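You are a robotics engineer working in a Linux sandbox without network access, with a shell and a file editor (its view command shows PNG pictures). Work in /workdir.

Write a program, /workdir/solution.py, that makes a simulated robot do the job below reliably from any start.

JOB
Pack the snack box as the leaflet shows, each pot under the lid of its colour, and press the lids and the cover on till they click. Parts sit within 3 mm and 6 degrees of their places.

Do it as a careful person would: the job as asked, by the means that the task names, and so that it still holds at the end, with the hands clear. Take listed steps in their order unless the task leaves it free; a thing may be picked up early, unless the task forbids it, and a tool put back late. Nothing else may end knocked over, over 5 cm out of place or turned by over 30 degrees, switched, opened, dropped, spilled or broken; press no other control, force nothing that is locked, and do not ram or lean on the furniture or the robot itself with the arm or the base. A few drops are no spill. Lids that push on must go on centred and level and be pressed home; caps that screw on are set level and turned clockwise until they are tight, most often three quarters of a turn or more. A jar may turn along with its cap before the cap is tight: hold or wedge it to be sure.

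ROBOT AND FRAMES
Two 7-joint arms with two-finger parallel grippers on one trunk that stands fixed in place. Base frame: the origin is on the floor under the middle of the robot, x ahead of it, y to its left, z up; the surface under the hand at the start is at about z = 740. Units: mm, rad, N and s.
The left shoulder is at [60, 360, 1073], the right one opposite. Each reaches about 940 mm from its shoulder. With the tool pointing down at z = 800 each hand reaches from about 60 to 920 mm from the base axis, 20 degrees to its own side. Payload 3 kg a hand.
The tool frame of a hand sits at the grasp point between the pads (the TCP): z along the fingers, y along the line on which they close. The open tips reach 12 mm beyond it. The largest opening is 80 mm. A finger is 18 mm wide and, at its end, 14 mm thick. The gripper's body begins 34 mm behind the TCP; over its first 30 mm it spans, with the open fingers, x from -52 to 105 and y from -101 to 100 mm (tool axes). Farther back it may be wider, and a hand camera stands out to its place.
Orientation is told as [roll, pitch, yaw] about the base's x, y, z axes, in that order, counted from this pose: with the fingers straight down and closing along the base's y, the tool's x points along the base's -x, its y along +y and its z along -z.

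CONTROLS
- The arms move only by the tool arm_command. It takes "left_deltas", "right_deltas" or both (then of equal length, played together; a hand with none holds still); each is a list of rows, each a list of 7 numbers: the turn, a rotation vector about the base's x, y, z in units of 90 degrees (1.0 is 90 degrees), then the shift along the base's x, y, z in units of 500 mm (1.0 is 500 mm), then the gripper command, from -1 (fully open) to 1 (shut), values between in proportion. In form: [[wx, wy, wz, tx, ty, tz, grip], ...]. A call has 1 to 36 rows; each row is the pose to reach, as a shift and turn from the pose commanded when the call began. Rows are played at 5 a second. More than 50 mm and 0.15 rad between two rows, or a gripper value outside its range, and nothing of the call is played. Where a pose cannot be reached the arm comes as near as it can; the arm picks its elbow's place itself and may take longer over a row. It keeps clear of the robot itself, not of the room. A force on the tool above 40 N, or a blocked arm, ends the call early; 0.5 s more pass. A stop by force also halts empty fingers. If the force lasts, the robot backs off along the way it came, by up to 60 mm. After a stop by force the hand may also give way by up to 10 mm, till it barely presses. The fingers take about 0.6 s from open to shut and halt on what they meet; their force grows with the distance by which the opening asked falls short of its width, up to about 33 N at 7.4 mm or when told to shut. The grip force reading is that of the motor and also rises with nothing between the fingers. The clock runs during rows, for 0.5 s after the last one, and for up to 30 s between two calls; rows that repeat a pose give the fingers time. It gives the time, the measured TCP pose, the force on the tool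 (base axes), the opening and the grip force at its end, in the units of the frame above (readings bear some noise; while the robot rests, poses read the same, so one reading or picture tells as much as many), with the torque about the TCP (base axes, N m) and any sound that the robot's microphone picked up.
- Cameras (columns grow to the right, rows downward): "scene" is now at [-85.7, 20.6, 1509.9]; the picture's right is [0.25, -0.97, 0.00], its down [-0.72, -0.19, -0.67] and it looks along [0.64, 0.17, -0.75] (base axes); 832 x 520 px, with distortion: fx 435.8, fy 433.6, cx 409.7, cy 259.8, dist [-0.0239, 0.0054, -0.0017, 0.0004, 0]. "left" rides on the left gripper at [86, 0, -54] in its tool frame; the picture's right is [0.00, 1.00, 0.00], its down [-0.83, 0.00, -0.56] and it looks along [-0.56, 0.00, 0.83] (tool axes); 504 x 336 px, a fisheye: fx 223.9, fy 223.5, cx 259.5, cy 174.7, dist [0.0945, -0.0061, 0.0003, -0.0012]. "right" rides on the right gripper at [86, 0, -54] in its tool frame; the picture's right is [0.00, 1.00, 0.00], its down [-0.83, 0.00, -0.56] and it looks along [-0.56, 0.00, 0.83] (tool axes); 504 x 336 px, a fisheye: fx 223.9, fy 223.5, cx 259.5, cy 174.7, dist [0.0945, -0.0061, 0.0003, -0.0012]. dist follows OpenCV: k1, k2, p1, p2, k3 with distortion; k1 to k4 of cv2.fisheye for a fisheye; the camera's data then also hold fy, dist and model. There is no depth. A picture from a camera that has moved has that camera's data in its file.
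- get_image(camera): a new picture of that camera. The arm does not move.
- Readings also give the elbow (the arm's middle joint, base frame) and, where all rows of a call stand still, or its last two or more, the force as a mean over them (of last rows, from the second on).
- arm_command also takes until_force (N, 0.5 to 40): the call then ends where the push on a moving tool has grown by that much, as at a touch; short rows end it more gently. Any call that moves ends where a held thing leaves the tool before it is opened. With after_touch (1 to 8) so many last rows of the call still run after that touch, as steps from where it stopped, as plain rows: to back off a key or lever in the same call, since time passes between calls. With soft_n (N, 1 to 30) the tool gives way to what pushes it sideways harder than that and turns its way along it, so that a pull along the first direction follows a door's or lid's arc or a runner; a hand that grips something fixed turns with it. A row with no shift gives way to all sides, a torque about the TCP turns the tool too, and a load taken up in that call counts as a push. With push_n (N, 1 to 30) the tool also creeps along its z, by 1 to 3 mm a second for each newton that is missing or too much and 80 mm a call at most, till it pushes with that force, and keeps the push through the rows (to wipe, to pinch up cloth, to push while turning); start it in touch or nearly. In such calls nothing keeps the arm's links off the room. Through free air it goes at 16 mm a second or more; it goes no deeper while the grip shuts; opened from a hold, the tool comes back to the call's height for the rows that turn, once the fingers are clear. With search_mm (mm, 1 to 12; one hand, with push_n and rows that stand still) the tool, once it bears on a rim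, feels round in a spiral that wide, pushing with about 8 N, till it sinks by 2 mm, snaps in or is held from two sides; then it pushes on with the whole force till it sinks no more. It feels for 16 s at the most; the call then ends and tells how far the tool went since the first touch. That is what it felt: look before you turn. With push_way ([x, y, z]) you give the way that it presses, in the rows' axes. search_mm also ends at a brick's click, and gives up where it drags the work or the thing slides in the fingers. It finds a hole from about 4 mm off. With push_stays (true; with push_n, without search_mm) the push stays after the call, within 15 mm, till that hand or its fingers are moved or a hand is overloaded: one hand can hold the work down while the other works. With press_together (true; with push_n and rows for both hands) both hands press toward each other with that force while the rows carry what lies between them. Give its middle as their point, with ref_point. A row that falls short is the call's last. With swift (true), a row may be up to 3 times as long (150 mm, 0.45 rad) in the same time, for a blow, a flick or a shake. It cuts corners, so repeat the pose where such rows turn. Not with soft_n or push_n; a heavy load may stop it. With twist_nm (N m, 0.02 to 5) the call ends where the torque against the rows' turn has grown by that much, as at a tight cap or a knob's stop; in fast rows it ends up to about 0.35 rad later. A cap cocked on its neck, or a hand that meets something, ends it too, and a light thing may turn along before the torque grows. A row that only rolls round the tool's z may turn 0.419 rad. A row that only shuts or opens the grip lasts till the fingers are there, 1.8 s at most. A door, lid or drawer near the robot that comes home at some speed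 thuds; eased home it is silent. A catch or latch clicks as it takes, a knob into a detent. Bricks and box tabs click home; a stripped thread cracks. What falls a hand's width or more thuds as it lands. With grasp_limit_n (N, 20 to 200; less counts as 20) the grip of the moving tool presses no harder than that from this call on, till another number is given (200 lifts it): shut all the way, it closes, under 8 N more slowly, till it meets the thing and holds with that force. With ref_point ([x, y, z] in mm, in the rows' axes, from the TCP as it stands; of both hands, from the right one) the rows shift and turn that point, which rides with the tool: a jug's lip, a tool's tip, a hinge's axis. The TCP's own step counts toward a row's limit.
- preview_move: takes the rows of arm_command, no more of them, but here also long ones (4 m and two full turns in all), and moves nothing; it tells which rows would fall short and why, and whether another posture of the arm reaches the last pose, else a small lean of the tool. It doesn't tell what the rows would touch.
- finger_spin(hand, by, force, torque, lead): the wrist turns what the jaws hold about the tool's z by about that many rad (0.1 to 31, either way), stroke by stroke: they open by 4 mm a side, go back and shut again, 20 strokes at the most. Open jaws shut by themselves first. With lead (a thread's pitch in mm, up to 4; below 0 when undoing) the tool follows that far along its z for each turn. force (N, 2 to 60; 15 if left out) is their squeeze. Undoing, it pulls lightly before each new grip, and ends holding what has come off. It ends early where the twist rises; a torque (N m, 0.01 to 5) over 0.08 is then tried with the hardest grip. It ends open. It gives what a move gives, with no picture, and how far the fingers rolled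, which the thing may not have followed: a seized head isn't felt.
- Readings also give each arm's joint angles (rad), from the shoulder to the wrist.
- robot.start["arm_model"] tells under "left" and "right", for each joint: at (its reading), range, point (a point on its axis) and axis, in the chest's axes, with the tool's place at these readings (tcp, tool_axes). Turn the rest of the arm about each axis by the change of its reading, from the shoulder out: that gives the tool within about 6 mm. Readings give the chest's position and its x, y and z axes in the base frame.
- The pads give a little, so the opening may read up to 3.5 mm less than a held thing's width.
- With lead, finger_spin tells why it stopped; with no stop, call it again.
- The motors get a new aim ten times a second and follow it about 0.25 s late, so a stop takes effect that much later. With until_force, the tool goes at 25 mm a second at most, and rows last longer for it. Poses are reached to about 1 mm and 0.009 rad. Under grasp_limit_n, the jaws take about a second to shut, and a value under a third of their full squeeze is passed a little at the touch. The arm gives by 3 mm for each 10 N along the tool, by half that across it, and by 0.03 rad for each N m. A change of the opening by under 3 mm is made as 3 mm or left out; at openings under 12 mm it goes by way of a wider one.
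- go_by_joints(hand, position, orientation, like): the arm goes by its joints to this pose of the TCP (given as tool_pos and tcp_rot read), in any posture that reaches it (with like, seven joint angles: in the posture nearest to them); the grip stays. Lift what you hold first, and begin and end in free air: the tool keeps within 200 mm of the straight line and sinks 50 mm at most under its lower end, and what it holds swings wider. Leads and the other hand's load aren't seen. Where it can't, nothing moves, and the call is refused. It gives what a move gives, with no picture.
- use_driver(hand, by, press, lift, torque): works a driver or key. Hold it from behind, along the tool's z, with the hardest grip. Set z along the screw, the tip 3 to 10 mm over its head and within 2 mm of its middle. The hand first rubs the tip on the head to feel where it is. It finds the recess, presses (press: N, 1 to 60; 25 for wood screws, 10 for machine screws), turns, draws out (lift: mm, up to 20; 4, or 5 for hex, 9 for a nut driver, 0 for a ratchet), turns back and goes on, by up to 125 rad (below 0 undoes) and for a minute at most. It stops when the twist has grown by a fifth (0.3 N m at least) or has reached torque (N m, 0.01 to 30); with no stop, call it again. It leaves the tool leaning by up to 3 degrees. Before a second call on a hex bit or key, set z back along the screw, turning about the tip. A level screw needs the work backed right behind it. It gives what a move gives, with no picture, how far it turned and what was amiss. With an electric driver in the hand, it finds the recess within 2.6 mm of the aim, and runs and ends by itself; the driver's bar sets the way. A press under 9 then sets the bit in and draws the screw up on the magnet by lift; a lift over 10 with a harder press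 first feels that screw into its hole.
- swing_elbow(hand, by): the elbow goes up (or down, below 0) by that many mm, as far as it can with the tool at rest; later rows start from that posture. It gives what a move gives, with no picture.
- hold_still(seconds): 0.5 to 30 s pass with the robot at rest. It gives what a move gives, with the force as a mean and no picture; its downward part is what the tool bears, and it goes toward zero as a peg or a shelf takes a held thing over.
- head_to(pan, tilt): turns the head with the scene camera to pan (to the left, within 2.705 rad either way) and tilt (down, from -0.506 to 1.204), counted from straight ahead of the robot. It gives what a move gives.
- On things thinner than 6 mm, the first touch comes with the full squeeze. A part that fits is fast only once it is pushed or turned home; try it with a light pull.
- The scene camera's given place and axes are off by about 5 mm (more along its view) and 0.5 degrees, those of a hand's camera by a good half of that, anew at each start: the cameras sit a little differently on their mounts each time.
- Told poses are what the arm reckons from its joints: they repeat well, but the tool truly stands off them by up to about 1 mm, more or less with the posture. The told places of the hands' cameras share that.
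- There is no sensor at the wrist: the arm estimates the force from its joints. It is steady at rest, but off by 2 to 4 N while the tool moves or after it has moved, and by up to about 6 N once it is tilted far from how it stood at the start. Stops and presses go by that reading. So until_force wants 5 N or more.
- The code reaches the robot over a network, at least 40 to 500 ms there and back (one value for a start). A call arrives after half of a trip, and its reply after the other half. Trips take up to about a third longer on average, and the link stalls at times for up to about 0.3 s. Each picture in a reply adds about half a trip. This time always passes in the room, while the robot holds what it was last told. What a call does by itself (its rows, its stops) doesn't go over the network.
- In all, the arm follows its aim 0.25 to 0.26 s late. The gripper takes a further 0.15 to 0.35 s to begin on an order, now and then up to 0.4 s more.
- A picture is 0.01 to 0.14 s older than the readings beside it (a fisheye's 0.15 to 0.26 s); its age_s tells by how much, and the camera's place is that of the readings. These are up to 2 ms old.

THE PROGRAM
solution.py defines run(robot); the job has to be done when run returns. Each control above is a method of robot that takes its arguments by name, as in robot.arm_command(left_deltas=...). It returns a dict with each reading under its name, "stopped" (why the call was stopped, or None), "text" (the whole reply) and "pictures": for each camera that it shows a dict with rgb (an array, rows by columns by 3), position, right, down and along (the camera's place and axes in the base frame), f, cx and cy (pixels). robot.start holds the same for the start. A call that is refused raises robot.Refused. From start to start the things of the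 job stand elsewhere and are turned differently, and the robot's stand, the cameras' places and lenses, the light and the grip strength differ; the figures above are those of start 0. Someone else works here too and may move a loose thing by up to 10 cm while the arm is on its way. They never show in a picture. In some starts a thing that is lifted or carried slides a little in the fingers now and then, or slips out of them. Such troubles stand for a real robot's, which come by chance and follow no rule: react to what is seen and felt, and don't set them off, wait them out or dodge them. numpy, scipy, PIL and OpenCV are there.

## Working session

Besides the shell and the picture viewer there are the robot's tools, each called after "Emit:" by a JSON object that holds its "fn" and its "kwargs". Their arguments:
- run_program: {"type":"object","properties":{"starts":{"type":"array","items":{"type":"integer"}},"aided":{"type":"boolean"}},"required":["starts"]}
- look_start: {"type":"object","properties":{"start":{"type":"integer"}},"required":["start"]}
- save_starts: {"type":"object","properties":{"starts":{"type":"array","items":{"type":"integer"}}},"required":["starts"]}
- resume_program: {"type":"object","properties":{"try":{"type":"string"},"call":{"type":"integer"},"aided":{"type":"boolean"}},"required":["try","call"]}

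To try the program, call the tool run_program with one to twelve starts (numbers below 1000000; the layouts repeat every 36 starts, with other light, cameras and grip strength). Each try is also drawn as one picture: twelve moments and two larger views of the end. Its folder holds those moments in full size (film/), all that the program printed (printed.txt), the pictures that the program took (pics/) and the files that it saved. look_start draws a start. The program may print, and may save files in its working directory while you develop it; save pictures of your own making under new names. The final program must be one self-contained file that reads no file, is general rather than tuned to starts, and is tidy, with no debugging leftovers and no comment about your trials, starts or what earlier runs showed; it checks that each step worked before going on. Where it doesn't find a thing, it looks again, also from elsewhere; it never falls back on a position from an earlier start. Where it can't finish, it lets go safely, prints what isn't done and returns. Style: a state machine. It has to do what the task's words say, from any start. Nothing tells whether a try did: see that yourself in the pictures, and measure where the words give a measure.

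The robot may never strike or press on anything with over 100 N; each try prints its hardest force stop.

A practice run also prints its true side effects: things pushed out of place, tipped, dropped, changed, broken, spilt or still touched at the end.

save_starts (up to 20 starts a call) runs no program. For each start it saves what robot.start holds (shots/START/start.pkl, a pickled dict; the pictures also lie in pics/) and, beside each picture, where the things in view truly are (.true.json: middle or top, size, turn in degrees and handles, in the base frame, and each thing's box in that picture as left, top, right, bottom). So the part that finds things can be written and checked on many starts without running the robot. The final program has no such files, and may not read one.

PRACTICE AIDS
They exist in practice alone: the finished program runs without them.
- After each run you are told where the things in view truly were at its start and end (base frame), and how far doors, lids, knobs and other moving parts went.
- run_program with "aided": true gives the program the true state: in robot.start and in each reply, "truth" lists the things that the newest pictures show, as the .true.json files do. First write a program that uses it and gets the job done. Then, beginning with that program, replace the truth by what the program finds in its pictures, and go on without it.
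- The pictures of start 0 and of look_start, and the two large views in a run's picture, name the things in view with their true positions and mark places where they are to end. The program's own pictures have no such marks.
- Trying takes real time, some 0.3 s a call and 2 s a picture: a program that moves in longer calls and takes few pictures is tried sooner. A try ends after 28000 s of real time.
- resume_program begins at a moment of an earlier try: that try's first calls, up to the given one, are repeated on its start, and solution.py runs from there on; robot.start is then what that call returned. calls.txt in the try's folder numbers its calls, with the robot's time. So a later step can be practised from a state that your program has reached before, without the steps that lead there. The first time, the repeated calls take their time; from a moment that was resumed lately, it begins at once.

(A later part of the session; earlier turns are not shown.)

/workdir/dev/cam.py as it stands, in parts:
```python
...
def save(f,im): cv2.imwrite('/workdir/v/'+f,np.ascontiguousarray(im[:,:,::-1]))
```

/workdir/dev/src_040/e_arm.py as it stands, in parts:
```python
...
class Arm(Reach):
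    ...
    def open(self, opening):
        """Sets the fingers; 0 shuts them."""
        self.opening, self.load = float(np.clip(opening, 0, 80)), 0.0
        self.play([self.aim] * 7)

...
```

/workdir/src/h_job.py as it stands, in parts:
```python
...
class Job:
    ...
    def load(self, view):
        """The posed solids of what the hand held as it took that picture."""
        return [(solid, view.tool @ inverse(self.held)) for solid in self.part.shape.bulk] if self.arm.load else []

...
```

```bash
cd /workdir; cat src/h_job.py
```

```text
# ---------------------------------------------------------------- the job

State = Enum("State", "SURVEY NEXT FIND PLAN APPROACH GRASP DRAG SLIDE FEEL STAGE HANDOVER NUDGE "
                      "CARRY INSERT PRESS CHECK INSPECT RECOVER FINISH")
POSTS = {"left": [(430, 480), (720, 480), (720, 170), (430, 170)],
         "right": [(430, -340), (720, -340), (720, -60), (430, -60)]}
RETRIES = [(0, 0), (0, 1.3), (0, -1.3), (1.5, 1.3), (-1.5, -1.3)]
RUB = [(2.5, 0), (-2.5, 0), (0, 0), (0, 2), (0, -2), (0, 0)]
MOST_TRIES, MOST_BUMPS = 16, 5


class Blocked(Exception):
    """The arm met something where the way seemed free."""


class Stuck(Exception):
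    """The job can't be finished."""


class Job:
    """The state machine: each state is the method of its name and returns the next state."""

    def __init__(self, robot):
        self.robot = robot
        readings = dict(robot.start)
        self.arms = [Arm(robot, side, readings) for side in POSTS]
        self.world = World(self.arms)
        self.finder = Finder(self.world)
        self.arm = self.arms[0]     # the arm at work; the other one is parked
        self.part = self.world.parts[0]
        self.pick = None
        self.held = None            # the tool's pose in the frame of the part that it holds
        self.inspector = None       # the arm that has looked over the full box
        self.sought = None          # the part for whose sake the box has been sought anew
        self.shaken = False         # something went wrong that may have shifted what is packed
        self.mishaps = []           # the states that were broken off
        self.bumps = 0              # how often an arm has met something on its way

    def run(self):
        state = State.SURVEY
        while state is not State.FINISH:
            try:
                state = getattr(self, state.name.lower())()
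            except (Dropped, Blocked, self.robot.Refused):
                self.mishaps.append(state)
                hopeless = len(self.mishaps) > 2 * MOST_TRIES or self.bumps > MOST_BUMPS
                state = State.FINISH if hopeless else State.RECOVER
            except Stuck as reason:
                print("Giving up:", reason)
                state = State.FINISH
        self.finish()

    # ---- moving and looking

    def cross(self, goal):
        """Goes over all things to the goal, feeling its way once there has been a bump.
        False if the arm falls short of it."""
        arm = self.arm
        points = hand_skin(max(arm.width, arm.opening))
        if arm.load:
            points = np.vstack([points, apply(inverse(self.held), self.part.shape.skin)])
        stops = self.world.route(arm, arm.at, goal, points)
        there = arm.move(*stops, step=22 if arm.load else 40, feel=15 if self.bumps else None, points=points)
        if not there and not arm.short:
            self.bumps += 1
            raise Blocked
        return there

    def travel(self, goal, needed=True):
        """Goes to the goal, by way of home if the arm has to be unwound."""
        arm = self.arm
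        for _ in range(2):
            if arm.wound and (self.cross(arm.home) or arm.at[2, 3] > 900):
                arm.unwind()
            if self.cross(goal):
                return
        if needed:
            raise Blocked

    def use(self, arm):
        if arm is not self.arm:
            self.travel(self.arm.park)
            self.arm = arm

    def use_nearest(self, place):
        self.use(min(self.arms, key=lambda arm: norm(arm.shoulder - place) - 100 * (arm is self.arm)))

    def lower(self, goal, beyond=0, step=2.5, feel=7):
        """Goes down to the goal and beyond, or till it touches. Gives how far above the goal it is then."""
        self.arm.move(raised(goal, -beyond), step=step, feel=feel)
        return (self.arm.at - goal)[2, 3]

    def ease_in(self, goal, seat):
        """Lowers the part into its seat; where it catches, rubs it lightly to and fro, so that it drops in."""
        arm = self.arm
        for rubs_left in (4, 3, 2, 1, 0):
            height = self.lower(goal, 7, step=1.6)
            goal = pose(level((arm.aim - goal)[:3, 3])) @ goal
            if height < 10 and self.part.kind is DIVIDER:
                return self.lower(goal, 14, feel=16) < 6
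            if height < 10 or self.part.kind.entry < 10:
                return True
            if rubs_left:
                arm.move(*[pose(seat[:3, :3] @ (*way, -0.7)) @ arm.aim for way in RUB], step=0.7)
        return False

    def centre(self, seat):
        """Draws a pot to the middle of its cell by the lid that has been set on it."""
        middle = self.world.box.at @ self.part.seat
        self.arm.shift(level((middle - seat)[:3, 3]) + 1.5 * Z, step=1)
        return middle

    def set_down(self, at):
        """Takes the part to that pose on the table. False if it touches too early."""
        self.travel(raised(at @ self.held, 50))
        return self.lower(at @ self.held, 8) < 6

    def let_go(self, opening):
        self.arm.open(opening)
        self.arm.shift(40 * Z)

    def load(self, view):
        """The posed solids of what the hand held as it took that picture."""
        return [(solid, view.tool @ inverse(self.held)) for solid in self.part.shape.bulk] if self.arm.load else []

    def look(self):
        view = self.arm.look()
        view.screens += self.load(view)
        return view

    def look_round(self, target, distance, yaws):
        """Pictures of the target from several sides, as far as the arm gets there."""
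        arm, views = self.arm, []
        outward = heading(target - arm.shoulder)
        for yaw in sorted(yaws, reverse=bool(arm.twist(arm.at) > 0)):
            for back, up in itertools.product((0, 40, 80, 130, 200, 300), (0, 50)):
                at = pose(up * Z - back * bearing(outward)) @ arm.facing(target, distance, outward + yaw)
                if arm.slack(at) > 10 and self.world.gap(apply(at, hand_skin(80))) > 20:
                    self.travel(at, needed=False)
                    views.append(self.look())
                    break
        return views

    def sweep(self, yaw=0.0):
        """Pictures of this arm's side of the table."""
        views = []
        for x, y in POSTS[self.arm.side]:
            self.travel(pose((x, y, 950), yaw * Z) @ DOWN, needed=False)
            views.append(self.look())
        return views

    def head_views(self):
        views = []
        for pan in (-0.3, 0.5, 0.1):
            self.robot.head_to(pan=pan, tilt=0.8)
            views.append(View(self.robot.get_image(camera="scene")["pictures"]["scene"], np.eye(4), (5, 0.009)))
        return views

    def calibrate(self):
        """Finds from pictures of the box how this arm's camera truly sits on its mount."""
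        arm, box = self.arm, self.world.box
        views = (self.look_round(box.middle, 260, (-1.5, 0, 1.5))
                 + self.look_round(box.middle, 185, (-1.5, -0.5, 1.5)))
        for view in views:
            view.doubt = np.repeat((0.4, 0.002), 3)
        result = self.finder.fit(box, box.at, views, reaches=(24,) + WIDE + (2,), calibrate=True)
        if result.good:
            box.at = result.at
            arm.mount, arm.doubt = arm.mount @ result.mount, (0.4, 0.002)
            for view, camera in zip(views, result.cameras):
                view.at = camera
        return views if result.good else []

    def glance(self, reaches):
        """Measures the part under the hand."""
        part, views = self.part, [self.arm.look()]
        if part.clicked and reaches is WIDE:
            self.finder.anchor(views)
        doubt = EDGE_ON if part.kind is DIVIDER and abs(part.at[2, 2]) > 0.9 else FLAT
        return self.finder.refit(part, views, doubt, reaches)

    def lose(self):
        """The part isn't quite where it was thought to be."""
        if self.part.clicked:
            return State.CHECK
        self.world.mislay(self.part)
        return State.FIND

    def find_box(self):
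        box = self.world.box
        if not self.finder.locate_box(self.look_round(box.middle, 300, (-1.2, 0, 1.2)) + self.head_views()):
            raise Stuck("the box can't be found")

    def measure_box(self, views):
        if not self.finder.anchor(views):
            self.find_box()

    def find_pushed(self):
        """Finds anew those loose parts that are no longer where they were."""
        views = self.sweep()
        for part in self.world.parts:
            if part.at is not None and not part.packed and not self.world.boxed(part):
                if self.finder.refit(part, closest(views, part.middle)).absent:
                    self.world.mislay(part)
                    self.finder.search(part, views, None)

    # ---- the states

    def survey(self):
        """Finds the leaflet and the box, calibrates both hand cameras and looks over the whole table."""
        world = self.world
        views = [View(picture, np.eye(4), (5, 0.009)) for picture in self.robot.start["pictures"].values()]
        for arm in self.arms:
            arm.move(arm.park, step=45)
        for more in (list, self.head_views, self.sweep):
            views += more()
            if world.leaflet.at is None:
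                world.leaflet.at = find_leaflet(views)
            if self.finder.locate_box(views) and world.leaflet.at is not None:
                break
        if world.box.at is None:
            raise Stuck("the box can't be found")
        views = []
        for arm in self.arms[::-1]:
            self.use(arm)
            seen = self.calibrate()
            if not seen:
                self.find_box()
                seen = self.calibrate()
            views += seen + self.sweep()
        world.box.at = max((world.box.at @ spin for spin in spins(2)), key=lambda at: bay_contrast(at, views))
        if world.leaflet.at is not None:
            self.finder.refit(world.leaflet, views, (10, 10, 0.3, 0.002, 0.002, 0.05), NARROW)
        self.finder.locate_all(views)
        if any(part.at is None for part in world.parts):
            for arm in self.arms:
                self.use(arm)
                views += self.sweep(-0.9 * arm.sign)
            self.finder.locate_all(views)
        return State.NEXT

    def next(self):
        """Takes up the first part on the leaflet that isn't packed."""
        self.part = next((part for part in self.world.parts if not part.packed), None)
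        if self.part is None:
            return State.FINISH
        return State.FIND if self.part.at is None else State.PLAN

    def find(self):
        """Looks for the part round where it was, then all over the table, and for any way that it may lie."""
        part, views = self.part, []
        for yaw in (None, 0, -0.9):
            if yaw is not None:
                for arm in (self.arm, self.world.other(self.arm)):
                    self.use(arm)
                    views += self.sweep(yaw * arm.sign)
            elif part.hint is not None:
                views += self.look_round(part.hint, 270, (-1.3, 0, 1.3))
            self.finder.search(part, views, part.hint if yaw is None else None)
            if part.at is not None and part.tumbled:
                near = part.middle
                self.use_nearest(near)
                close = self.look_round(near, 190, (-1.4, 0, 1.4))
                if part.kind is not COVER and self.world.boxed(part):
                    self.measure_box(close)
                self.finder.locate(part, close, near)
            if part.at is not None:
                part.steady = part.hint is not None and norm(part.middle - part.hint) < 3
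                return State.PLAN
        if part.blends:
            raise Stuck(f"the {part.name} can't be found")
        part.blends = True
        return State.FIND

    def plan(self):
        """Chooses the arm and the grasp. A part that is within its limits is left there if it is hard to get at."""
        world, part = self.world, self.part
        if self.shaken and world.uppermost() and not world.boxed(part):
            self.use_nearest(world.box.middle)
            return State.INSPECT
        part.tries += 1
        pick = world.pick(part) if part.tries <= MOST_TRIES else None
        misfit = world.misfit(part) if part.clicked == part.kind.clicks else np.inf
        if pick is None or misfit < 1 and (pick.aim not in (Aim.PACK, Aim.SLIDE) or part.checks > 5):
            if misfit > 2:
                raise Stuck(f"the {part.name} can't be put in its place")
            part.packed, part.leeway = True, misfit + 0.2
            return State.NEXT
        self.pick = pick
        self.use(pick.arm)
        if part.kind is COVER and pick.aim is Aim.PACK and self.inspector is not self.arm and not world.boxed(part):
            return State.INSPECT
        return State.APPROACH

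    def approach(self):
        """Goes over the part and makes sure that it is still there."""
        arm, part = self.arm, self.part
        arm.opening = self.pick.opening
        planned = part.at @ self.pick.grasp.tool
        self.travel(raised(planned, 60))
        seen = self.glance(WIDE)
        if seen.absent or not (seen.good or part.steady):
            return self.lose()
        if norm((part.at @ self.pick.grasp.tool - planned)[:3, 3]) > 5:
            return State.PLAN
        return {Aim.DRAG: State.DRAG, Aim.SLIDE: State.SLIDE, Aim.FEEL: State.FEEL}.get(self.pick.aim, State.GRASP)

    def grasp(self):
        """Brings the fingers round the part, looks once more, shuts them and checks the width."""
        arm, part, grasp = self.arm, self.part, self.pick.grasp
        goal = part.at @ grasp.tool
        arm.move(raised(goal, 50))
        landed = self.lower(goal, step=5) > 2 and self.lower(goal) > 2
        if landed or self.glance(NARROW).absent:
            part.bumps += [goal] * int(landed)
            arm.shift(60 * Z)
            return self.lose()
        goal = part.at @ grasp.tool
        arm.move(goal, step=10)
        self.held = grasp.held @ pose((inverse(goal) @ arm.at)[:3, 3] * (1, 0, 1))
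        arm.open(0)
        if not grasp.width - min(5, grasp.width / 2) < arm.width < grasp.width + 2:
            self.let_go(self.pick.opening)
            return self.lose()
        arm.load = arm.width
        if part.kind is not COVER:
            self.inspector = None
        if part.clicked:
            return State.NUDGE
        part.at, part.bumps, part.blends, part.steady = None, [], False, False
        arm.shift(20 * Z, step=6)
        return {Aim.PACK: State.CARRY, Aim.STAGE: State.STAGE, Aim.PASS: State.HANDOVER}[self.pick.aim]

    def drag(self):
        """Draws a part that no grasp gets at nearer, or into the open, under the fingertips."""
        arm, part = self.arm, self.part
        goal = part.at @ self.pick.grasp.tool
        way = self.world.drag_way(part, arm, goal)
        arm.move(raised(goal, 15))
        height = self.lower(goal, 14, step=2)
        if not -4 < height < 2:     # it rests on something, which may come along
            way = 40 * unit(way)
        if height < 8:
            arm.move(raised(arm.at, -1.5), pose(way - 1.5 * Z) @ arm.at, step=5, feel=18)
            part.at = pose(level((arm.at - goal)[:3, 3])) @ part.at
        arm.shift(50 * Z)
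        return self.lose()

    def slide(self):
        """Draws a spoon or fork along its rests to the middle, under the fingertips."""
        arm, part = self.arm, self.part
        goal = part.at @ self.pick.grasp.tool
        arm.move(raised(goal, 10))
        if self.lower(goal, 8, step=1.6) < 4:
            arm.shift(-1.5 * Z)
            arm.shift(self.pick.way, step=1)
        arm.shift(50 * Z, step=6)
        part.at = self.world.seat(part)
        return State.CHECK

    def feel(self):
        """Touches the middle of a lid that has fallen: upside down, it is hollow."""
        arm, part = self.arm, self.part
        goal = part.at @ self.pick.grasp.tool
        arm.move(raised(goal, 15))
        hollow = self.lower(goal, 6, step=1.6) < -4.5
        arm.shift(50 * Z)
        if hollow == (part.at[2, 2] > 0):
            part.at = part.at @ part.shape.over
        part.tumbled, part.unsure = hollow, False
        return State.PLAN

    def stage(self):
        """Sets the part down upright where it is easy to pack; elsewhere if something unseen lies there."""
        arm, part = self.arm, self.part
        at = self.world.staging(part, arm, self.held)
        if at is None:
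            return State.HANDOVER
        if not self.set_down(at):
            second = self.world.staging(part, arm, self.held, at[:3, 3])
            if second is not None:
                at = second
                arm.shift(30 * Z)
                self.set_down(at)
        self.let_go(arm.load + 18)
        part.at, part.tumbled = at, part.kind is DIVIDER or part.unsure
        return self.lose()

    def handover(self):
        """The other hand takes the part in mid-air, with a grasp that is good for packing."""
        world, part, giver = self.world, self.part, self.arm
        taker = world.other(giver)
        part.tries += 1
        grasp = world.partner(part, taker, self.held, giver.load) if part.tries <= MOST_TRIES else None
        self.travel(giver.middle)
        meetings = world.meetings(giver, self.held, grasp.held)[:20] if grasp else []
        tried = 3 * len(part.bumps)
        for at in meetings[tried:] + meetings[:tried]:
            goal = at @ grasp.held
            if (giver.reaches(at @ self.held) and giver.move(at @ self.held, step=25)
                    and taker.reaches(backed(goal, 90), goal)):
                break
        else:
            raise Stuck(f"the {part.name} can't be turned upright")
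        part.bumps.append(goal)
        taker.opening = grasp.openings[1]
        if not taker.move(backed(goal, 90), backed(goal, 40)):
            raise Blocked
        part.at = giver.at @ inverse(self.held)
        self.finder.refit(part, [taker.look()], (3, 3, 3, 0.05, 0.05, 0.05), screens=hand_solids(giver.at, giver.width))
        goal, part.at = part.at @ grasp.held, None
        taker.move(backed(goal, 30))
        taker.move(goal, step=4, feel=8)
        taker.open(0)
        if abs(taker.width - grasp.width) > min(5, grasp.width / 2):
            raise Blocked
        giver.open(giver.load + 14)
        taker.load, self.held, self.arm, part.bumps = taker.width, grasp.held, taker, []
        giver.withdraw()
        taker.move(taker.middle, step=25)
        return State.CARRY if part.kind is DIVIDER else State.STAGE

    def nudge(self):
        """Shifts a closed pot to the middle of its cell."""
        arm, part = self.arm, self.part
        seat = self.world.seat(part)
        goal = seat @ pose(turn=heading((inverse(seat) @ part.at)[:3, 0]) * Z) @ self.held
        arm.shift(3 * Z)
        arm.move(raised(goal, 3), step=10)
        self.lower(goal, 5)
        self.let_go(part.kind.release)
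        part.at = seat
        return State.CHECK

    def carry(self):
        """Takes the part over its seat."""
        part = self.part
        twin = self.world.seating(part, self.arm, self.held)[1]
        if twin is None or part.kind is COVER and self.shaken:
            return State.STAGE
        self.held = twin @ self.held
        self.travel(raised(self.world.seat(part) @ self.held, part.kind.hover))
        return State.INSERT

    def insert(self):
        """Aims by a picture of the part over the box and lowers it; where it catches, lifts it and aims anew."""
        world, arm, part, kind = self.world, self.arm, self.part, self.part.kind
        arm.clicked = False
        gripped, doubts = self.held, (HELD, SAGGED, SWUNG)
        for offset in RETRIES:
            view = arm.look()
            self.held, sure = self.finder.in_hand(part, gripped, view, doubts)
            if SAGGED in doubts:
                gripped, doubts = self.held, (HELD, TIPPED, SWUNG)
            if sure < (0.72 if kind is DIVIDER and part.tries < 3 else 0.25):
                break
            load = self.load(view)
            if kind is not COVER and not self.finder.anchor([view], load) and self.sought is not part:
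                self.find_box()
                self.sought = part
                return State.CARRY
            if part.base:
                below = self.finder.refit(part.base, [view], BELOW if kind is LID else FIXED, NARROW, load)
                if below.absent and part.tries < 4:
                    break
            seat = world.seat(part)
            goal = seat @ pose((*offset, 0)) @ self.held
            arm.move(raised(goal, kind.entry + 8), step=10)
            if self.ease_in(goal, seat):
                if kind is LID:
                    seat = self.centre(seat)
                self.let_go(kind.release)
                part.at, part.tumbled = seat, False
                return State.PRESS if kind.clicks else State.CHECK
            arm.shift((raised(goal, kind.hover) - arm.at)[2, 3] * Z)
        self.shaken = True
        return State.STAGE

    def press(self):
        """Presses on the middle with the shut fingertips, step by step till it clicks."""
        arm, part = self.arm, self.part
        if not arm.clicked:
            goal = pose(apply(part.at, part.shape.top) + 12 * Z - arm.at[:3, 3]) @ arm.at
            inward = unit(level(arm.shoulder - goal[:3, 3]))
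            arm.open(0)
            arm.move(raised(goal, 10), step=10)
            self.lower(goal, 5, step=2)
            start, pushed = arm.force[2], np.zeros(3)
            for _ in range(12):
                depth = 2.5 if arm.force[2] - start < 30 else 6
                step = depth * (0.25 * inward - Z) + 0.5 * level((goal - arm.at)[:3, 3])
                if arm.clicked or not arm.shift(step):
                    break
                pushed += step
            arm.move(pose(-pushed) @ arm.at, pose(40 * Z - pushed) @ arm.at, step=6)
        part.clicked = arm.clicked
        return State.CHECK

    def check(self):
        """Measures the part in the box from two sides."""
        arm, part, views = self.arm, self.part, []
        for turn in (0, -1.3 * np.sign(arm.twist(arm.at))):
            place = level(arm.at[:3, 3]) + (apply(part.at, part.shape.top)[2] + 60) * Z
            self.travel(arm.nearer(arm.posed(place, -Z, arm.twist(arm.at) + turn)), needed=False)
            views.append(arm.look())
        if part.kind is not COVER:
            self.measure_box(views)
        part.checks += 1
        if not self.finder.in_box(part, views) or part.kind is DIVIDER and self.world.misfit(part) > 2:
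            part.clicked, self.shaken = False, True
            return self.lose()
        part.unsure = part.kind is LID and not part.clicked
        part.packed = part.clicked == part.kind.clicks and (part.kind is COVER or self.sits(part, 0.55))
        if part.kind is LID and part.clicked:
            part.base.at = raised(part.at, -37)
        return State.NEXT

    def sits(self, part, share):
        """Whether the part is within that share of its limits, which grows as it is set in again and again.
        An open pot may be farther off, since it is centred once it has its lid."""
        share = 1.3 if part.kind is POT else min(1, share + 0.05 * (part.checks - 1))
        return self.world.misfit(part) < max(share, part.leeway)

    def inspect(self):
        """After trouble, and before the cover hides them: checks that the packed parts haven't shifted."""
        world = self.world
        views = self.look_round(world.box.middle + 20 * Z, 190, (-1.4, 0, 1.4))
        self.measure_box(views)
        for part in world.uppermost():
            there = self.finder.in_box(part, views)
            part.packed = there is None or there and self.sits(part, 0.7)
            if there is False and not part.clicked:
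                world.mislay(part)
        self.inspector, self.shaken = self.arm, False
        return State.NEXT

    def recover(self):
        """After a drop or a bump: rises, and goes on with what is in the hand or looks for it."""
        arm, part, other = self.arm, self.part, self.world.other(self.arm)
        where, self.shaken = arm.at[:3, 3], True
        if norm((other.at - other.park)[:3, 3]) > 20:
            other.open(80)
            other.withdraw()
        arm.shift(50 * Z)
        if self.bumps and self.pick:
            self.find_pushed()
        if arm.load:
            return self.mishaps[-1] if self.mishaps[-1] in (State.STAGE, State.HANDOVER) else State.CARRY
        if self.pick is None:
            return State.SURVEY
        arm.open(80)
        if part.at is not None:
            return self.lose()
        part.hint, part.last, part.tumbled = level(where) + (TABLE + 15) * Z, None, True
        return State.FIND

    def finish(self):
        """Sets down what is in the hand, takes the hands clear and tells what isn't done."""
        arm, troubles = self.arm, (Dropped, Blocked, self.robot.Refused)
        with suppress(*troubles):
            at = self.world.staging(self.part, arm, self.held) if arm.load else None
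            if at is not None:
                self.travel(raised(at @ self.held, 50))
        with suppress(*troubles):
            if arm.load:
                self.lower(raised(arm.at, TABLE - arm.at[2, 3]))
                self.let_go(arm.load + 12)
        try:
            self.travel(arm.park)
        except troubles:
            print("The hand couldn't be parked.")
        left = [part.name for part in self.world.parts if not part.packed or self.world.misfit(part) > 1]
        print("Not in place: " + ", ".join(left) if left else "The box is packed and closed.")


def run(robot):
    Job(robot).run()
```

```bash
cd /workdir; sed -n 255,335p runs/043_start153/calls.txt | awk '{printf "%s|", $0}'; echo; ls runs/043_start153/pics/*.png | sed 's/.*\///' | tail -75 | tr '\n' ' '
```

```text
255 590.3 s arm_command|256 594.2 s arm_command|257 594.5 s get_image|258 596.2 s arm_command|259 599.4 s arm_command|260 599.8 s get_image|261 601.4 s arm_command|262 604.2 s arm_command|263 606.3 s arm_command|264 609.3 s arm_command|265 611.7 s arm_command|266 614.8 s arm_command|267 619.8 s arm_command|268 620.2 s get_image|269 624.2 s arm_command|270 624.5 s get_image|271 628.6 s arm_command|272 628.9 s get_image|273 631.7 s arm_command|274 632.1 s get_image|275 636.3 s arm_command|276 636.6 s get_image|277 640.9 s arm_command|278 641.2 s get_image|279 645.7 s arm_command|280 649.5 s arm_command|281 649.9 s get_image|282 654.1 s arm_command|283 654.5 s get_image|284 658.7 s arm_command|285 659.0 s get_image|286 665.4 s arm_command|287 668.3 s arm_command|288 671.0 s go_by_joints|289 674.6 s arm_command|290 675.0 s get_image|291 676.6 s arm_command|292 679.8 s arm_command|293 680.2 s get_image|294 681.8 s arm_command|295 684.5 s arm_command|296 686.5 s arm_command|297 690.2 s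 arm_command|298 692.6 s arm_command|299 695.5 s arm_command|300 699.3 s arm_command|301 699.7 s get_image|302 703.7 s arm_command|303 704.0 s get_image|304 708.1 s arm_command|305 708.4 s get_image|306 714.1 s arm_command|307 714.5 s get_image|308 717.9 s arm_command|309 718.3 s get_image|310 721.5 s arm_command|311 721.9 s get_image|312 725.3 s arm_command|313 725.6 s get_image|314 729.9 s arm_command|315 731.9 s arm_command|316 732.3 s get_image|317 735.7 s arm_command|318 736.0 s get_image|319 739.5 s arm_command|320 739.8 s get_image|321 743.2 s arm_command|322 743.6 s get_image|323 747.2 s arm_command|324 749.7 s go_by_joints|325 752.8 s arm_command|326 756.0 s arm_command|327 756.4 s get_image|328 759.8 s arm_command|329 760.1 s get_image|330 763.6 s arm_command|331 763.9 s get_image|332 767.4 s arm_command|333 767.7 s get_image|334 771.9 s arm_command|335 775.2 s arm_command|
215_left.png 218_left.png 221_left.png 227_left.png 233_left.png 238_left.png 240_left.png 243_left.png 249_left.png 255_left.png 257_left.png 259_left.png 263_left.png 268_left.png 275_left.png 277_left.png 279_left.png 282_left.png 287_left.png 294_left.png 296_left.png 299_right.png 303_right.png 311_right.png 313_right.png 315_right.png 318_right.png 320_right.png 322_right.png 325_left.png 327_left.png 329_left.png 335_right.png 338_right.png 346_right.png 349_right.png 351_right.png 353_right.png 355_right.png 357_right.png 359_right.png 362_left.png 364_left.png 366_left.png 369_left.png 374_right.png 376_right.png 378_right.png 380_right.png 383_left.png 385_left.png 388_left.png 390_left.png 393_right.png 395_right.png 397_right.png 399_right.png 401_right.png 403_right.png 405_right.png 408_right.png 410_right.png 412_right.png 415_left.png 417_left.png 419_left.png 421_left.png 424_right.png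 426_right.png 428_right.png 431_right.png 434_left.png 436_left.png 438_left.png 440_left.png 
```

```bash
cd /workdir; cat dev/tile.py; cd runs/043_start153/pics; python3 - <<'E'
import json,glob
from PIL import Image,ImageDraw
names='299_right 303_right 311_right 313_right 315_right 318_right 320_right 322_right 335_right 338_right 346_right 349_right 351_right 353_right 355_right 357_right'.split()
im=Image.new('RGB',(4*400,4*267))
for i,n in enumerate(names):
    p=Image.open(n+'.png').resize((400,267)); d=ImageDraw.Draw(p); j=json.load(open(n+'.json')); d.text((3,3),n+str([round(v) for v in j['position']]),fill='yellow')
    im.paste(p,(i%4*400,i//4*267))
im.save('/tmp/t.png')
E
```

```text
import sys, cv2, numpy as np
# tile.py out scale cols files...
out=sys.argv[1]; s=float(sys.argv[2]); cols=int(sys.argv[3]); fs=sys.argv[4:]
ims=[]
for f in fs:
    im=cv2.imread(f); im=cv2.resize(im,None,fx=s,fy=s,interpolation=cv2.INTER_CUBIC if s>1 else cv2.INTER_AREA)
    cv2.putText(im,f.split('/')[-1][:-4],(4,16),0,0.5,(0,0,255),1); ims.append(im)
H=max(i.shape[0] for i in ims);W=max(i.shape[1] for i in ims)
ims=[cv2.copyMakeBorder(i,0,H-i.shape[0],0,W-i.shape[1],0) for i in ims]
while len(ims)%cols: ims.append(np.zeros_like(ims[0]))
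cv2.imwrite(out,np.vstack([np.hstack(ims[k:k+cols]) for k in range(0,len(ims),cols)]))
```

View /tmp/t.png

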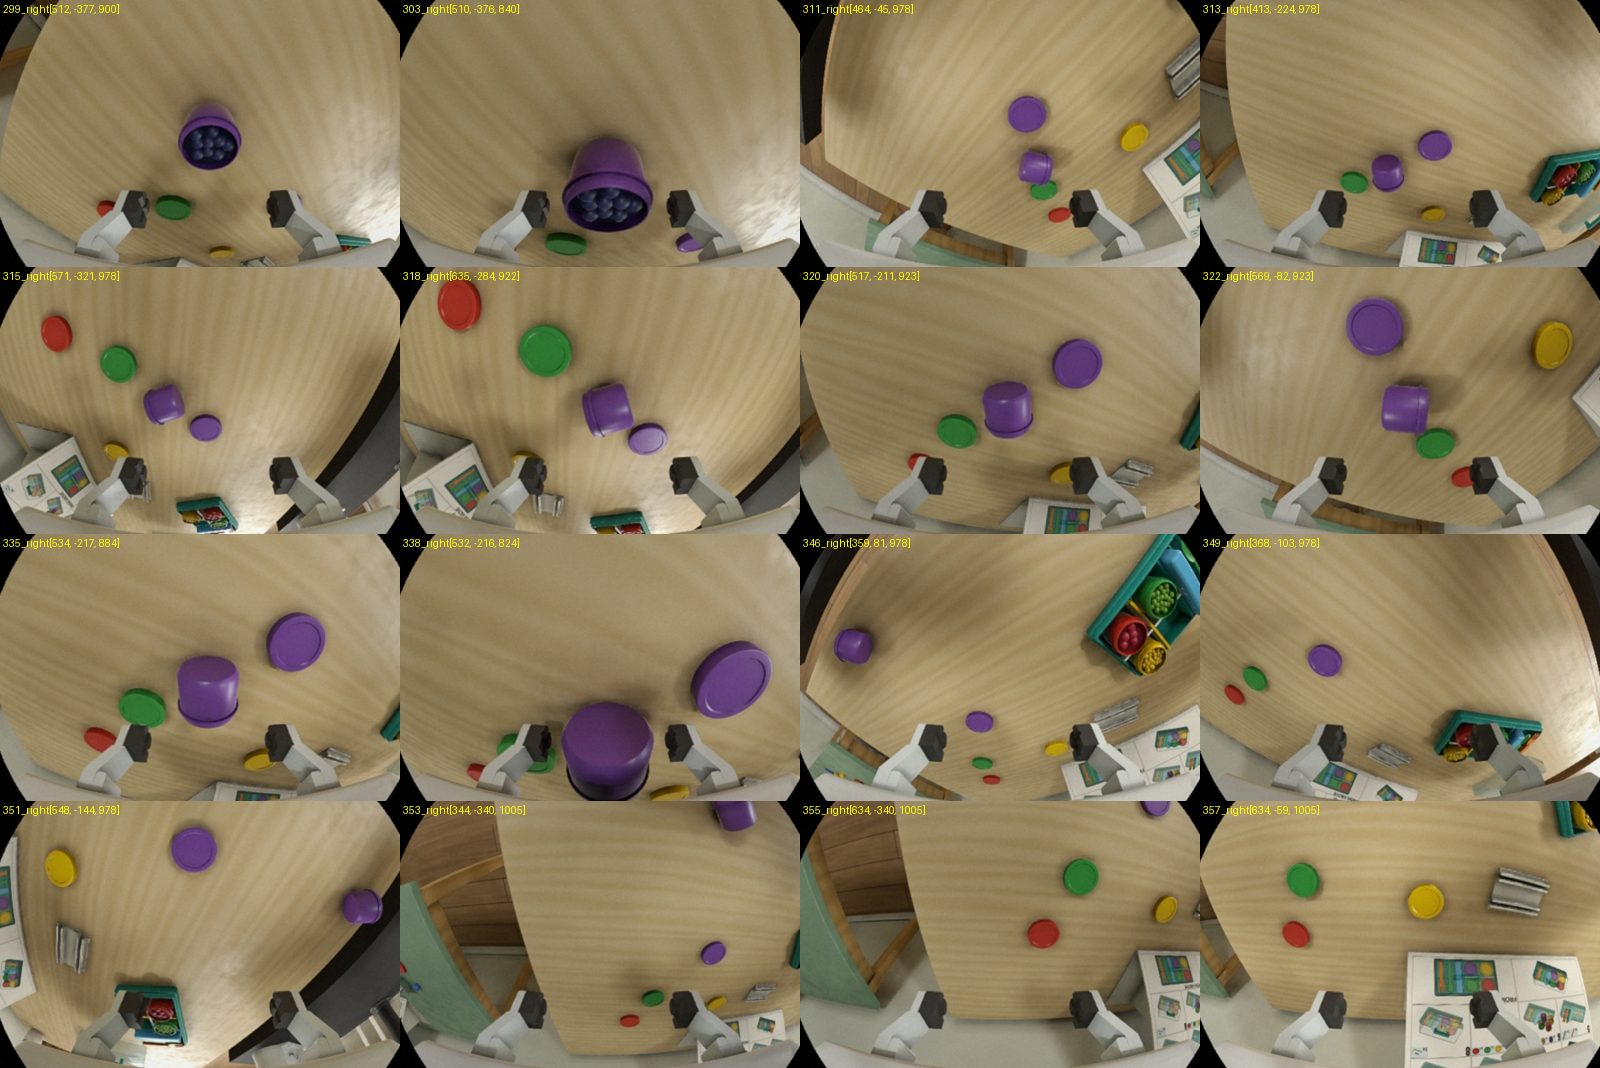

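```bash
cd /workdir; cat src/c_view.py src/d_fit.py
```

```text
# ---------------------------------------------------------------- pictures

WOOD = np.array([0.16, -0.36])      # log of red and of blue over green, after white balance
HUES = {                            # middle and half width of the hue in degrees, least saturation
    "red": (25, 20, 0.24), "orange": (53, 13, 0.31), "yellow": (80, 12, 0.29),
    "green": (143, 32, 0.14), "teal": (198, 15, 0.13), "blue": (232, 18, 0.08),
    "purple": (298, 42, 0.06),
}


def ramp(value):
    return np.clip(value + 0.5, 0, 1)


def likeness(rgb, colour):
    """How well each pixel has that colour, from 0 to 1. Anything but the table counts as "mixed"."""
    if colour == "mixed":
        return 1 - likeness(rgb, "wood")
    total = rgb.sum(-1) + 15
    a = (rgb[..., 0] - rgb[..., 1]) / total
    b = (rgb[..., 0] + rgb[..., 1] - 2 * rgb[..., 2]) / total / 3 ** 0.5
    saturation = np.hypot(a, b)
    if colour == "white":
        return ramp((0.065 - np.hypot(a - 0.015, b - 0.04)) / 0.03) * ramp((total - 170) / 60)
    if colour == "wood":
        return ramp((0.07 - np.hypot(a - 0.065, b - 0.17)) / 0.03)
    hue, width, least = HUES[colour]
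    off = np.abs(np.degrees(wrap(np.arctan2(b, a) - np.radians(hue))))
    return ramp((width - off) / 8) * ramp((saturation - least) / 0.06)


def sample(image, pixels):
    flat = pixels.reshape(-1, 2).astype(np.float32)
    padded = np.vstack([flat, np.zeros((-len(flat) % 1024 or 1024, 2), np.float32)])
    values = cv2.remap(image, padded.reshape(-1, 1024, 2), None, cv2.INTER_LINEAR)
    return values.reshape((-1,) + image.shape[2:])[:len(flat)].reshape(pixels.shape[:-1] + image.shape[2:])


def camera_pose(picture):
    left, _, right = np.linalg.svd(np.column_stack([picture[key] for key in ("right", "down", "along")]))
    return frame(picture["position"], *(left @ right).T[1:])


class View:
    """A picture with its camera. `doubt` is how far off the camera may be (mm, rad);
    `screens` are the posed solids of the robot that hide a part of it."""

    def __init__(self, picture, mount, doubt, gains=None, screens=()):
        self.rgb = picture["rgb"].astype(np.float32)
        self.at = camera_pose(picture) @ mount
        self.tool = None
        self.focal = np.array([picture["f"], picture["fy"]])
        self.centre = np.array([picture["cx"], picture["cy"]])
        self.lens = picture["dist"]
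        self.fisheye = picture["model"] == "fisheye"
        self.doubt = np.repeat(doubt, 3)
        self.screens = list(screens)
        self.masks, self.claimed = {}, None
        self.gains = self.balance() if gains is None else gains
        self.rgb *= self.gains

    def balance(self):
        """Gains that give the table top its standard tint."""
        pixels, inside = self.project(grid((380, 800), (-400, 500), 8, TABLE))
        logs = np.log(sample(cv2.blur(self.rgb, (3, 3)), pixels[inside]) + 3)
        tints = logs[:, [0, 2]] - logs[:, [1]]
        crowd = (norm(tints[::20, None] - tints[::4]) < 0.06).sum(1) * (norm(tints[::20] - WOOD) < 0.3)
        tint = tints[::20][(crowd * np.exp(-3 * tints[::20, 1])).argmax()]
        red, blue = np.exp(WOOD - np.median(tints[norm(tints - tint) < 0.09], axis=0))
        return np.array([red, 1, blue], np.float32)

    def project(self, points, at=None):
        """Pixels of the points, and whether each lies in the picture."""
        x, y, z = np.moveaxis(apply(inverse(self.at if at is None else at), points), -1, 0)
        k = self.lens
        radius = np.hypot(x, y) + 1e-9
        angle = np.arctan2(radius, z)
        if self.fisheye:
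            gain = angle * np.polyval([k[3], k[2], k[1], k[0], 1], np.minimum(angle, 1.3) ** 2) / radius
            u, v = gain * x, gain * y
        else:
            a, b = x / np.maximum(z, radius / 3), y / np.maximum(z, radius / 3)
            square = a * a + b * b
            gain = np.polyval([k[4], k[1], k[0], 1], square)
            u = a * gain + 2 * k[2] * a * b + k[3] * (square + 2 * a * a)
            v = b * gain + 2 * k[3] * a * b + k[2] * (square + 2 * b * b)
        pixels = np.stack([u, v], -1) * self.focal + self.centre
        height, width = self.rgb.shape[:2]
        inside = (pixels > 2).all(-1) & (pixels < [width - 3, height - 3]).all(-1) & (angle < 1.0)
        return pixels, inside

    def mask(self, colour):
        if colour not in self.masks:
            self.masks[colour] = likeness(cv2.GaussianBlur(self.rgb, (0, 0), 0.6), colour).astype(np.float32)
        return self.masks[colour]

    def without(self, things):
        """A copy of this view that tells nothing where those things are."""
        view = copy.copy(self)
        view.claimed = np.zeros(self.rgb.shape[:2], np.uint8)
        for thing in things:
            pixels, inside = self.project(apply(thing.at, thing.shape.skin))
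            if inside.any():
                cv2.fillConvexPoly(view.claimed, cv2.convexHull(pixels[inside].round().astype(np.int32)), 1)
        view.claimed = cv2.dilate(view.claimed, np.ones((7, 7), np.uint8))
        return view

    def shows(self, points, colour):
        """The likeness to that colour at each point, and whether the picture tells of that point."""
        pixels, inside = self.project(points)
        if self.claimed is not None:
            inside &= sample(self.claimed, pixels) == 0
        return sample(self.mask(colour), pixels) * inside, inside

    def hidden(self, points, others, depth=0.985):
        """Whether one of the (solid, pose) pairs is on the ray to each point, within that share of its length."""
        result = np.zeros(len(points), bool)
        for solid, at in others:
            back = inverse(at)
            result |= solid.entry(apply(back, self.at[:3, 3]), apply(back, points)) < depth
        return result

    def in_line(self, others, point, radius):
        """Those of the (solid, pose) pairs that lie near the ray to a point."""
        ray = unit(point - self.at[:3, 3])
        return [(solid, at) for solid, at in others
                if norm(np.cross(ray, apply(at, solid.middle) - point)) < solid.radius + radius]

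    def outline(self, shape, at, others, peers, camera, spacing=4):
        """The outline of a shape where neither the robot nor the others hide it and no peers, which have
        its own colour, are behind it: points, outward normals and mm per pixel."""
        eye = apply(inverse(at), camera[:3, 3])
        pixel = 1 / self.focal[0]
        step = np.clip(shape.radius / norm(eye - shape.middle) / 25, 1.5 * pixel, spacing * pixel)
        points, normals = [], []
        for solid in shape.solids:
            rim, out = solid.outline(eye, step)
            beyond = rim + out * norm(rim - eye)[:, None] * pixel * 1.5
            bare = np.ones(len(rim), bool)
            for other in shape.solids:
                if other is not solid:
                    bare &= np.isinf(other.entry(eye, beyond))
            points.append(rim[bare])
            normals.append(out[bare])
        points, normals = apply(at, np.vstack(points)), np.vstack(normals) @ at[:3, :3].T
        scale = norm(points - camera[:3, 3]) * pixel
        seen = self.project(points, camera)[1]
        for shift in (-2, 2):
            seen[seen] &= ~self.hidden((points + normals * scale[:, None] * shift)[seen], self.screens + others)
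        seen[seen] &= ~self.hidden((points + normals * scale[:, None] * 3)[seen], peers, np.inf)
        return points[seen], normals[seen], scale[seen]

    def edges(self, points, normals, scale, colour, reach, camera, vivid=False):
        """Looks along each normal, `reach` pixels either way, for the end of that colour; with `vivid`, its dim
        reflection on things beside it doesn't count. Gives how many pixels out it lies, and whether there is one."""
        steps = np.arange(-reach - 4, reach + 4.1, 0.5)
        pixels, inside = self.project(points[:, None] + (normals * scale[:, None])[:, None] * steps[:, None], camera)
        like = sample(self.mask(colour), pixels)
        if vivid:
            chroma = like * np.ptp(sample(self.rgb, pixels), axis=-1)
            like = np.clip(2.2 * chroma / (np.percentile(chroma, 85, axis=1, keepdims=True) + 3) - 0.7, 0, 1)
        inner = np.maximum(like[:, 1:-15], (like[:, 3:-13] + like[:, 5:-11]) / 2)
        outer = (like[:, 11:-5] + like[:, 14:-2]) / 2
        fall = (inner - outer) * inside[:, 14:-2] * inside[:, 2:-14]
        sharp = like[:, 6:-10] - like[:, 10:-6]
        best = (np.minimum(fall, 0.7) + 0.4 * sharp - 0.25 * np.abs(steps[8:-8]) / reach).argmax(1)
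        rows = np.arange(len(points))
        window = best[:, None] + np.arange(1, 16)
        colours = sample(self.rgb, pixels[rows[:, None], window])
        way = unit(colours[:, :5].mean(1) - colours[:, -5:].mean(1))
        slope = dot(colours[:, :-2] - colours[:, 2:], way[:, None]) * np.hanning(19)[3:-3] ** 0.5
        weight = np.maximum(slope - 0.5 * slope.max(1, keepdims=True), 0) + 1e-9
        offset = (weight * steps[window[:, 1:-1]]).sum(1) / weight.sum(1)
        return offset, fall[rows, best] > 0.4


# ---------------------------------------------------------------- finding things

FLAT = (20, 20, 0.3, 0.002, 0.002, 0.4)         # how far a pose may be off: on the table,
EDGE_ON = (0.7, 20, 0.3, 0.002, 0.002, 0.4)     # a divider seen along its length,
ANCHOR = (10, 10, 0.7, 0.003, 0.003, 0.1)       # the box before a camera that is taken as exact,
SEATED = (3, 3, 1, 0.02, 0.02, 0.05)            # on its seat,
SLOTTED = (0.2, 3, 1, 0.02, 0.005, 0.02)        # between the walls,
PERCHED = (3, 3, 3, 0.1, 0.1, 0.05)             # caught above its seat,
BELOW = (1, 1, 0.1, 0.01, 0.01, 0.01)           # a pot under the lid that comes onto it,
FIXED = (0.2, 0.2, 0.1, 0.01, 0.002, 0.002)     # a divider under the other,
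HELD = (1.5, 0.5, 0.5, 0.001, 0.005, 0.005)     # in the fingers, along the tool's axes,
SAGGED = (1.5, 0.5, 4, 0.001, 0.005, 0.005)     # slid down in them,
TIPPED = (3, 0.5, 1, 0.001, 0.15, 0.005)        # turned in them,
SWUNG = (3, 0.5, 4, 0.001, 0.15, 0.005)         # both,
FREE = (15, 15, 15, 0.3, 0.3, 0.3)              # anywhere
WIDE, NARROW = (16, 10, 6, 3, 2), (7, 4, 2, 2)  # reach of the edge search, round by round


@dataclass
class Fit:
    at: np.ndarray
    support: float          # the share of the visible outline that the pictures bear out
    count: int              # on so many points
    cameras: list
    mount: np.ndarray

    @property
    def good(self):
        return self.support > 0.5 and self.count >= 15

    @property
    def absent(self):
        return self.support < 0.25 and self.count >= 15


def fit(shape, guess, views, others, peers, doubt=FLAT, reaches=WIDE, axes=np.eye(3), calibrate=False, even=False,
        vivid=False):
    """Moves the shape, within its doubt along the axes, till its outline lies on the edges in the views.
    Each camera may give within its own doubt, and gloss may make all its edges seem a little in or
    out; with `calibrate` the cameras also share an unknown error of the mount. With `even` a short edge
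    counts as much as a long one."""
    pivot = apply(guess, shape.middle)
    near = [[view.in_line(pairs, pivot, shape.radius + 15) for pairs in (others, peers)] for view in views]
    spread = np.concatenate([doubt, [3, 3, 7, 0.008, 0.008, 0.008] if calibrate else np.full(6, 1e-6)]
                            + [np.append(view.doubt, 0.4) for view in views])
    state = np.zeros(len(spread))

    def unpack():
        mount = pose(state[6:9], state[9:12])
        return (nudged(guess, axes @ state[:3], axes @ state[3:6], pivot), mount,
                [view.at @ mount @ pose(own[:3], own[3:6]) for view, own in zip(views, state[12:].reshape(-1, 7))])

    for reach in reaches:
        at, mount, cameras = unpack()
        rows, offsets, shares, count, total = [np.zeros((0, len(state)))], [[]], [[]], 0, 1e-9
        for index, (view, camera) in enumerate(zip(views, cameras)):
            points, normals, scale = view.outline(shape, at, *near[index], camera, 1.5 if even else 4)
            if len(points) < 5:
                continue
            offset, found = view.edges(points, normals, scale, shape.colour, reach, camera, vivid)
            share = 8 / (normals @ normals.T > 0.9).sum(1) if even else np.ones(len(points))
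            count, total = count + len(points), total + share.sum()
            row = np.zeros((len(points), len(state)))
            row[:, :6] = np.hstack([normals @ axes, np.cross(points - apply(at, shape.middle), normals) @ axes])
            own = np.hstack([normals @ camera[:3, :3], np.cross(points - camera[:3, 3], normals) @ camera[:3, :3]])
            row[:, 6:12] = row[:, 12 + 7 * index:18 + 7 * index] = -own
            row[:, 18 + 7 * index] = scale
            rows.append((row / scale[:, None])[found])
            offsets.append(offset[found] - state[18 + 7 * index])
            shares.append(share[found])
        rows, offsets, shares = np.vstack(rows) * spread, np.concatenate(offsets), np.concatenate(shares)
        step = np.zeros(len(state))
        for tolerance in np.geomspace(reach, max(0.7, reach / 5), 5):
            weight = shares / (1 + ((offsets - rows @ step) / tolerance) ** 2) ** 2 / (1.5 * tolerance) ** 2
            step = np.linalg.solve(rows.T @ (rows * weight[:, None]) + np.eye(len(state)),
                                   rows.T @ (weight * offsets) - state / spread)
        state += step * spread
    at, mount, cameras = unpack()
    return Fit(at, shares[np.abs(offsets - rows @ step) < 1.1].sum() / total, count, cameras, mount)


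def agreement(points, views, colour):
    """The mean likeness to that colour over the views that have the points."""
    total, count = np.zeros(points.shape[:-1]), np.zeros(points.shape[:-1])
    for view in views:
        like, inside = view.shows(points, colour)
        total, count = total + like, count + inside
    return total / np.maximum(count + 0.3, 1)


def guesses(shape, colour, starts, spots, views, count):
    """The likeliest of the `starts` poses shifted to the spots: on that colour, with other colours round them."""
    found = []
    ring = np.array([(shape.radius + 20) * bearing(k * PI / 4) for k in range(8)])
    for height in {round(apply(start, shape.middle)[2], 1) for start in starts}:
        like = agreement(spots + height * Z, views, colour)
        shifts, like = spots[like > 0.15], like[like > 0.15]
        alone = 1 - agreement(shifts[:, None] + ring + height * Z, views, colour).mean(1)
        order = np.argsort(-like * alone)[:400]
        shifts, alone = shifts[order], alone[order]
        for start in starts:
            if len(shifts) and round(apply(start, shape.middle)[2], 1) == height:
                scores = alone * agreement(apply(start, shape.marks) + shifts[:, None], views, colour).mean(1)
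                for _ in range(4):
                    best = scores.argmax()
                    found.append((scores[best], pose(shifts[best]) @ start))
                    scores[norm(shifts - shifts[best]) < 25] = 0
    kept = []
    for score, at in sorted(found, key=lambda entry: -entry[0]):
        if score > 0.15 and len(kept) < count and not any(alike(shape, at, other) for other in kept):
            kept.append(at)
    return kept


def alike(shape, one, other):
    """Whether two poses are so near each other that a fit from either ends the same."""
    distance = norm(apply(one, shape.marks) - apply(other, shape.marks))
    return distance.max() < 18


def find_leaflet(views):
    """The leaflet's foot is a straight line of its width with paper behind, and table before and beside it."""
    paper = apply(pose(turn=0.43 * Y), [(0, y, z) for y in np.linspace(-205, 205, 14) for z in (8, 40)])
    table = [(-10, y, 0) for y in np.linspace(-205, 205, 14)]
    table += [(x, y, 0) for x in (-5, 15) for y in (-260, -245, -230, 230, 245, 260)]
    spots = grid((650, 1100), (-350, 550), 11, TABLE)
    spots = spots[agreement(spots + (10, 0, 15), views, "white") * agreement(spots - (15, 0, 0), views, "wood") > 0.05]
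    best = 0.3, None
    for yaw in np.arange(-0.7, 0.71, 0.04) if len(spots) else ():
        turn = pose(turn=yaw * Z)
        scores = (agreement(apply(turn, paper) + spots[:, None], views, "white").mean(1)
                  * agreement(apply(turn, table) + spots[:, None], views, "wood").mean(1)) ** 0.5
        if scores.max() > best[0]:
            best = scores.max(), pose(spots[scores.argmax()]) @ turn
    return best[1]


def bay_contrast(at, views):
    """How much the brightness changes along the box where its two cross walls should be."""
    lines = apply(at, np.stack(np.meshgrid(np.arange(8, 55.0), np.arange(-45, 46.0, 5), 29), -1)[:, :, 0])
    total = 0
    for view in views:
        pixels, inside = view.project(lines)
        if inside.all():
            total += np.abs(np.diff(np.median(np.log(sample(view.rgb, pixels).sum(-1) + 10), axis=0))).sum()
    return total


def closest(views, point, count=4):
    """The views that show that point largest."""
    views = [view for view in views if view.project(point)[1] and not view.hidden(point[None], view.screens)[0]]
    views.sort(key=lambda view: norm(view.at[:3, 3] - point) / view.focal[0] * (1 + view.doubt[0] / 5))
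    return views[:count]
```

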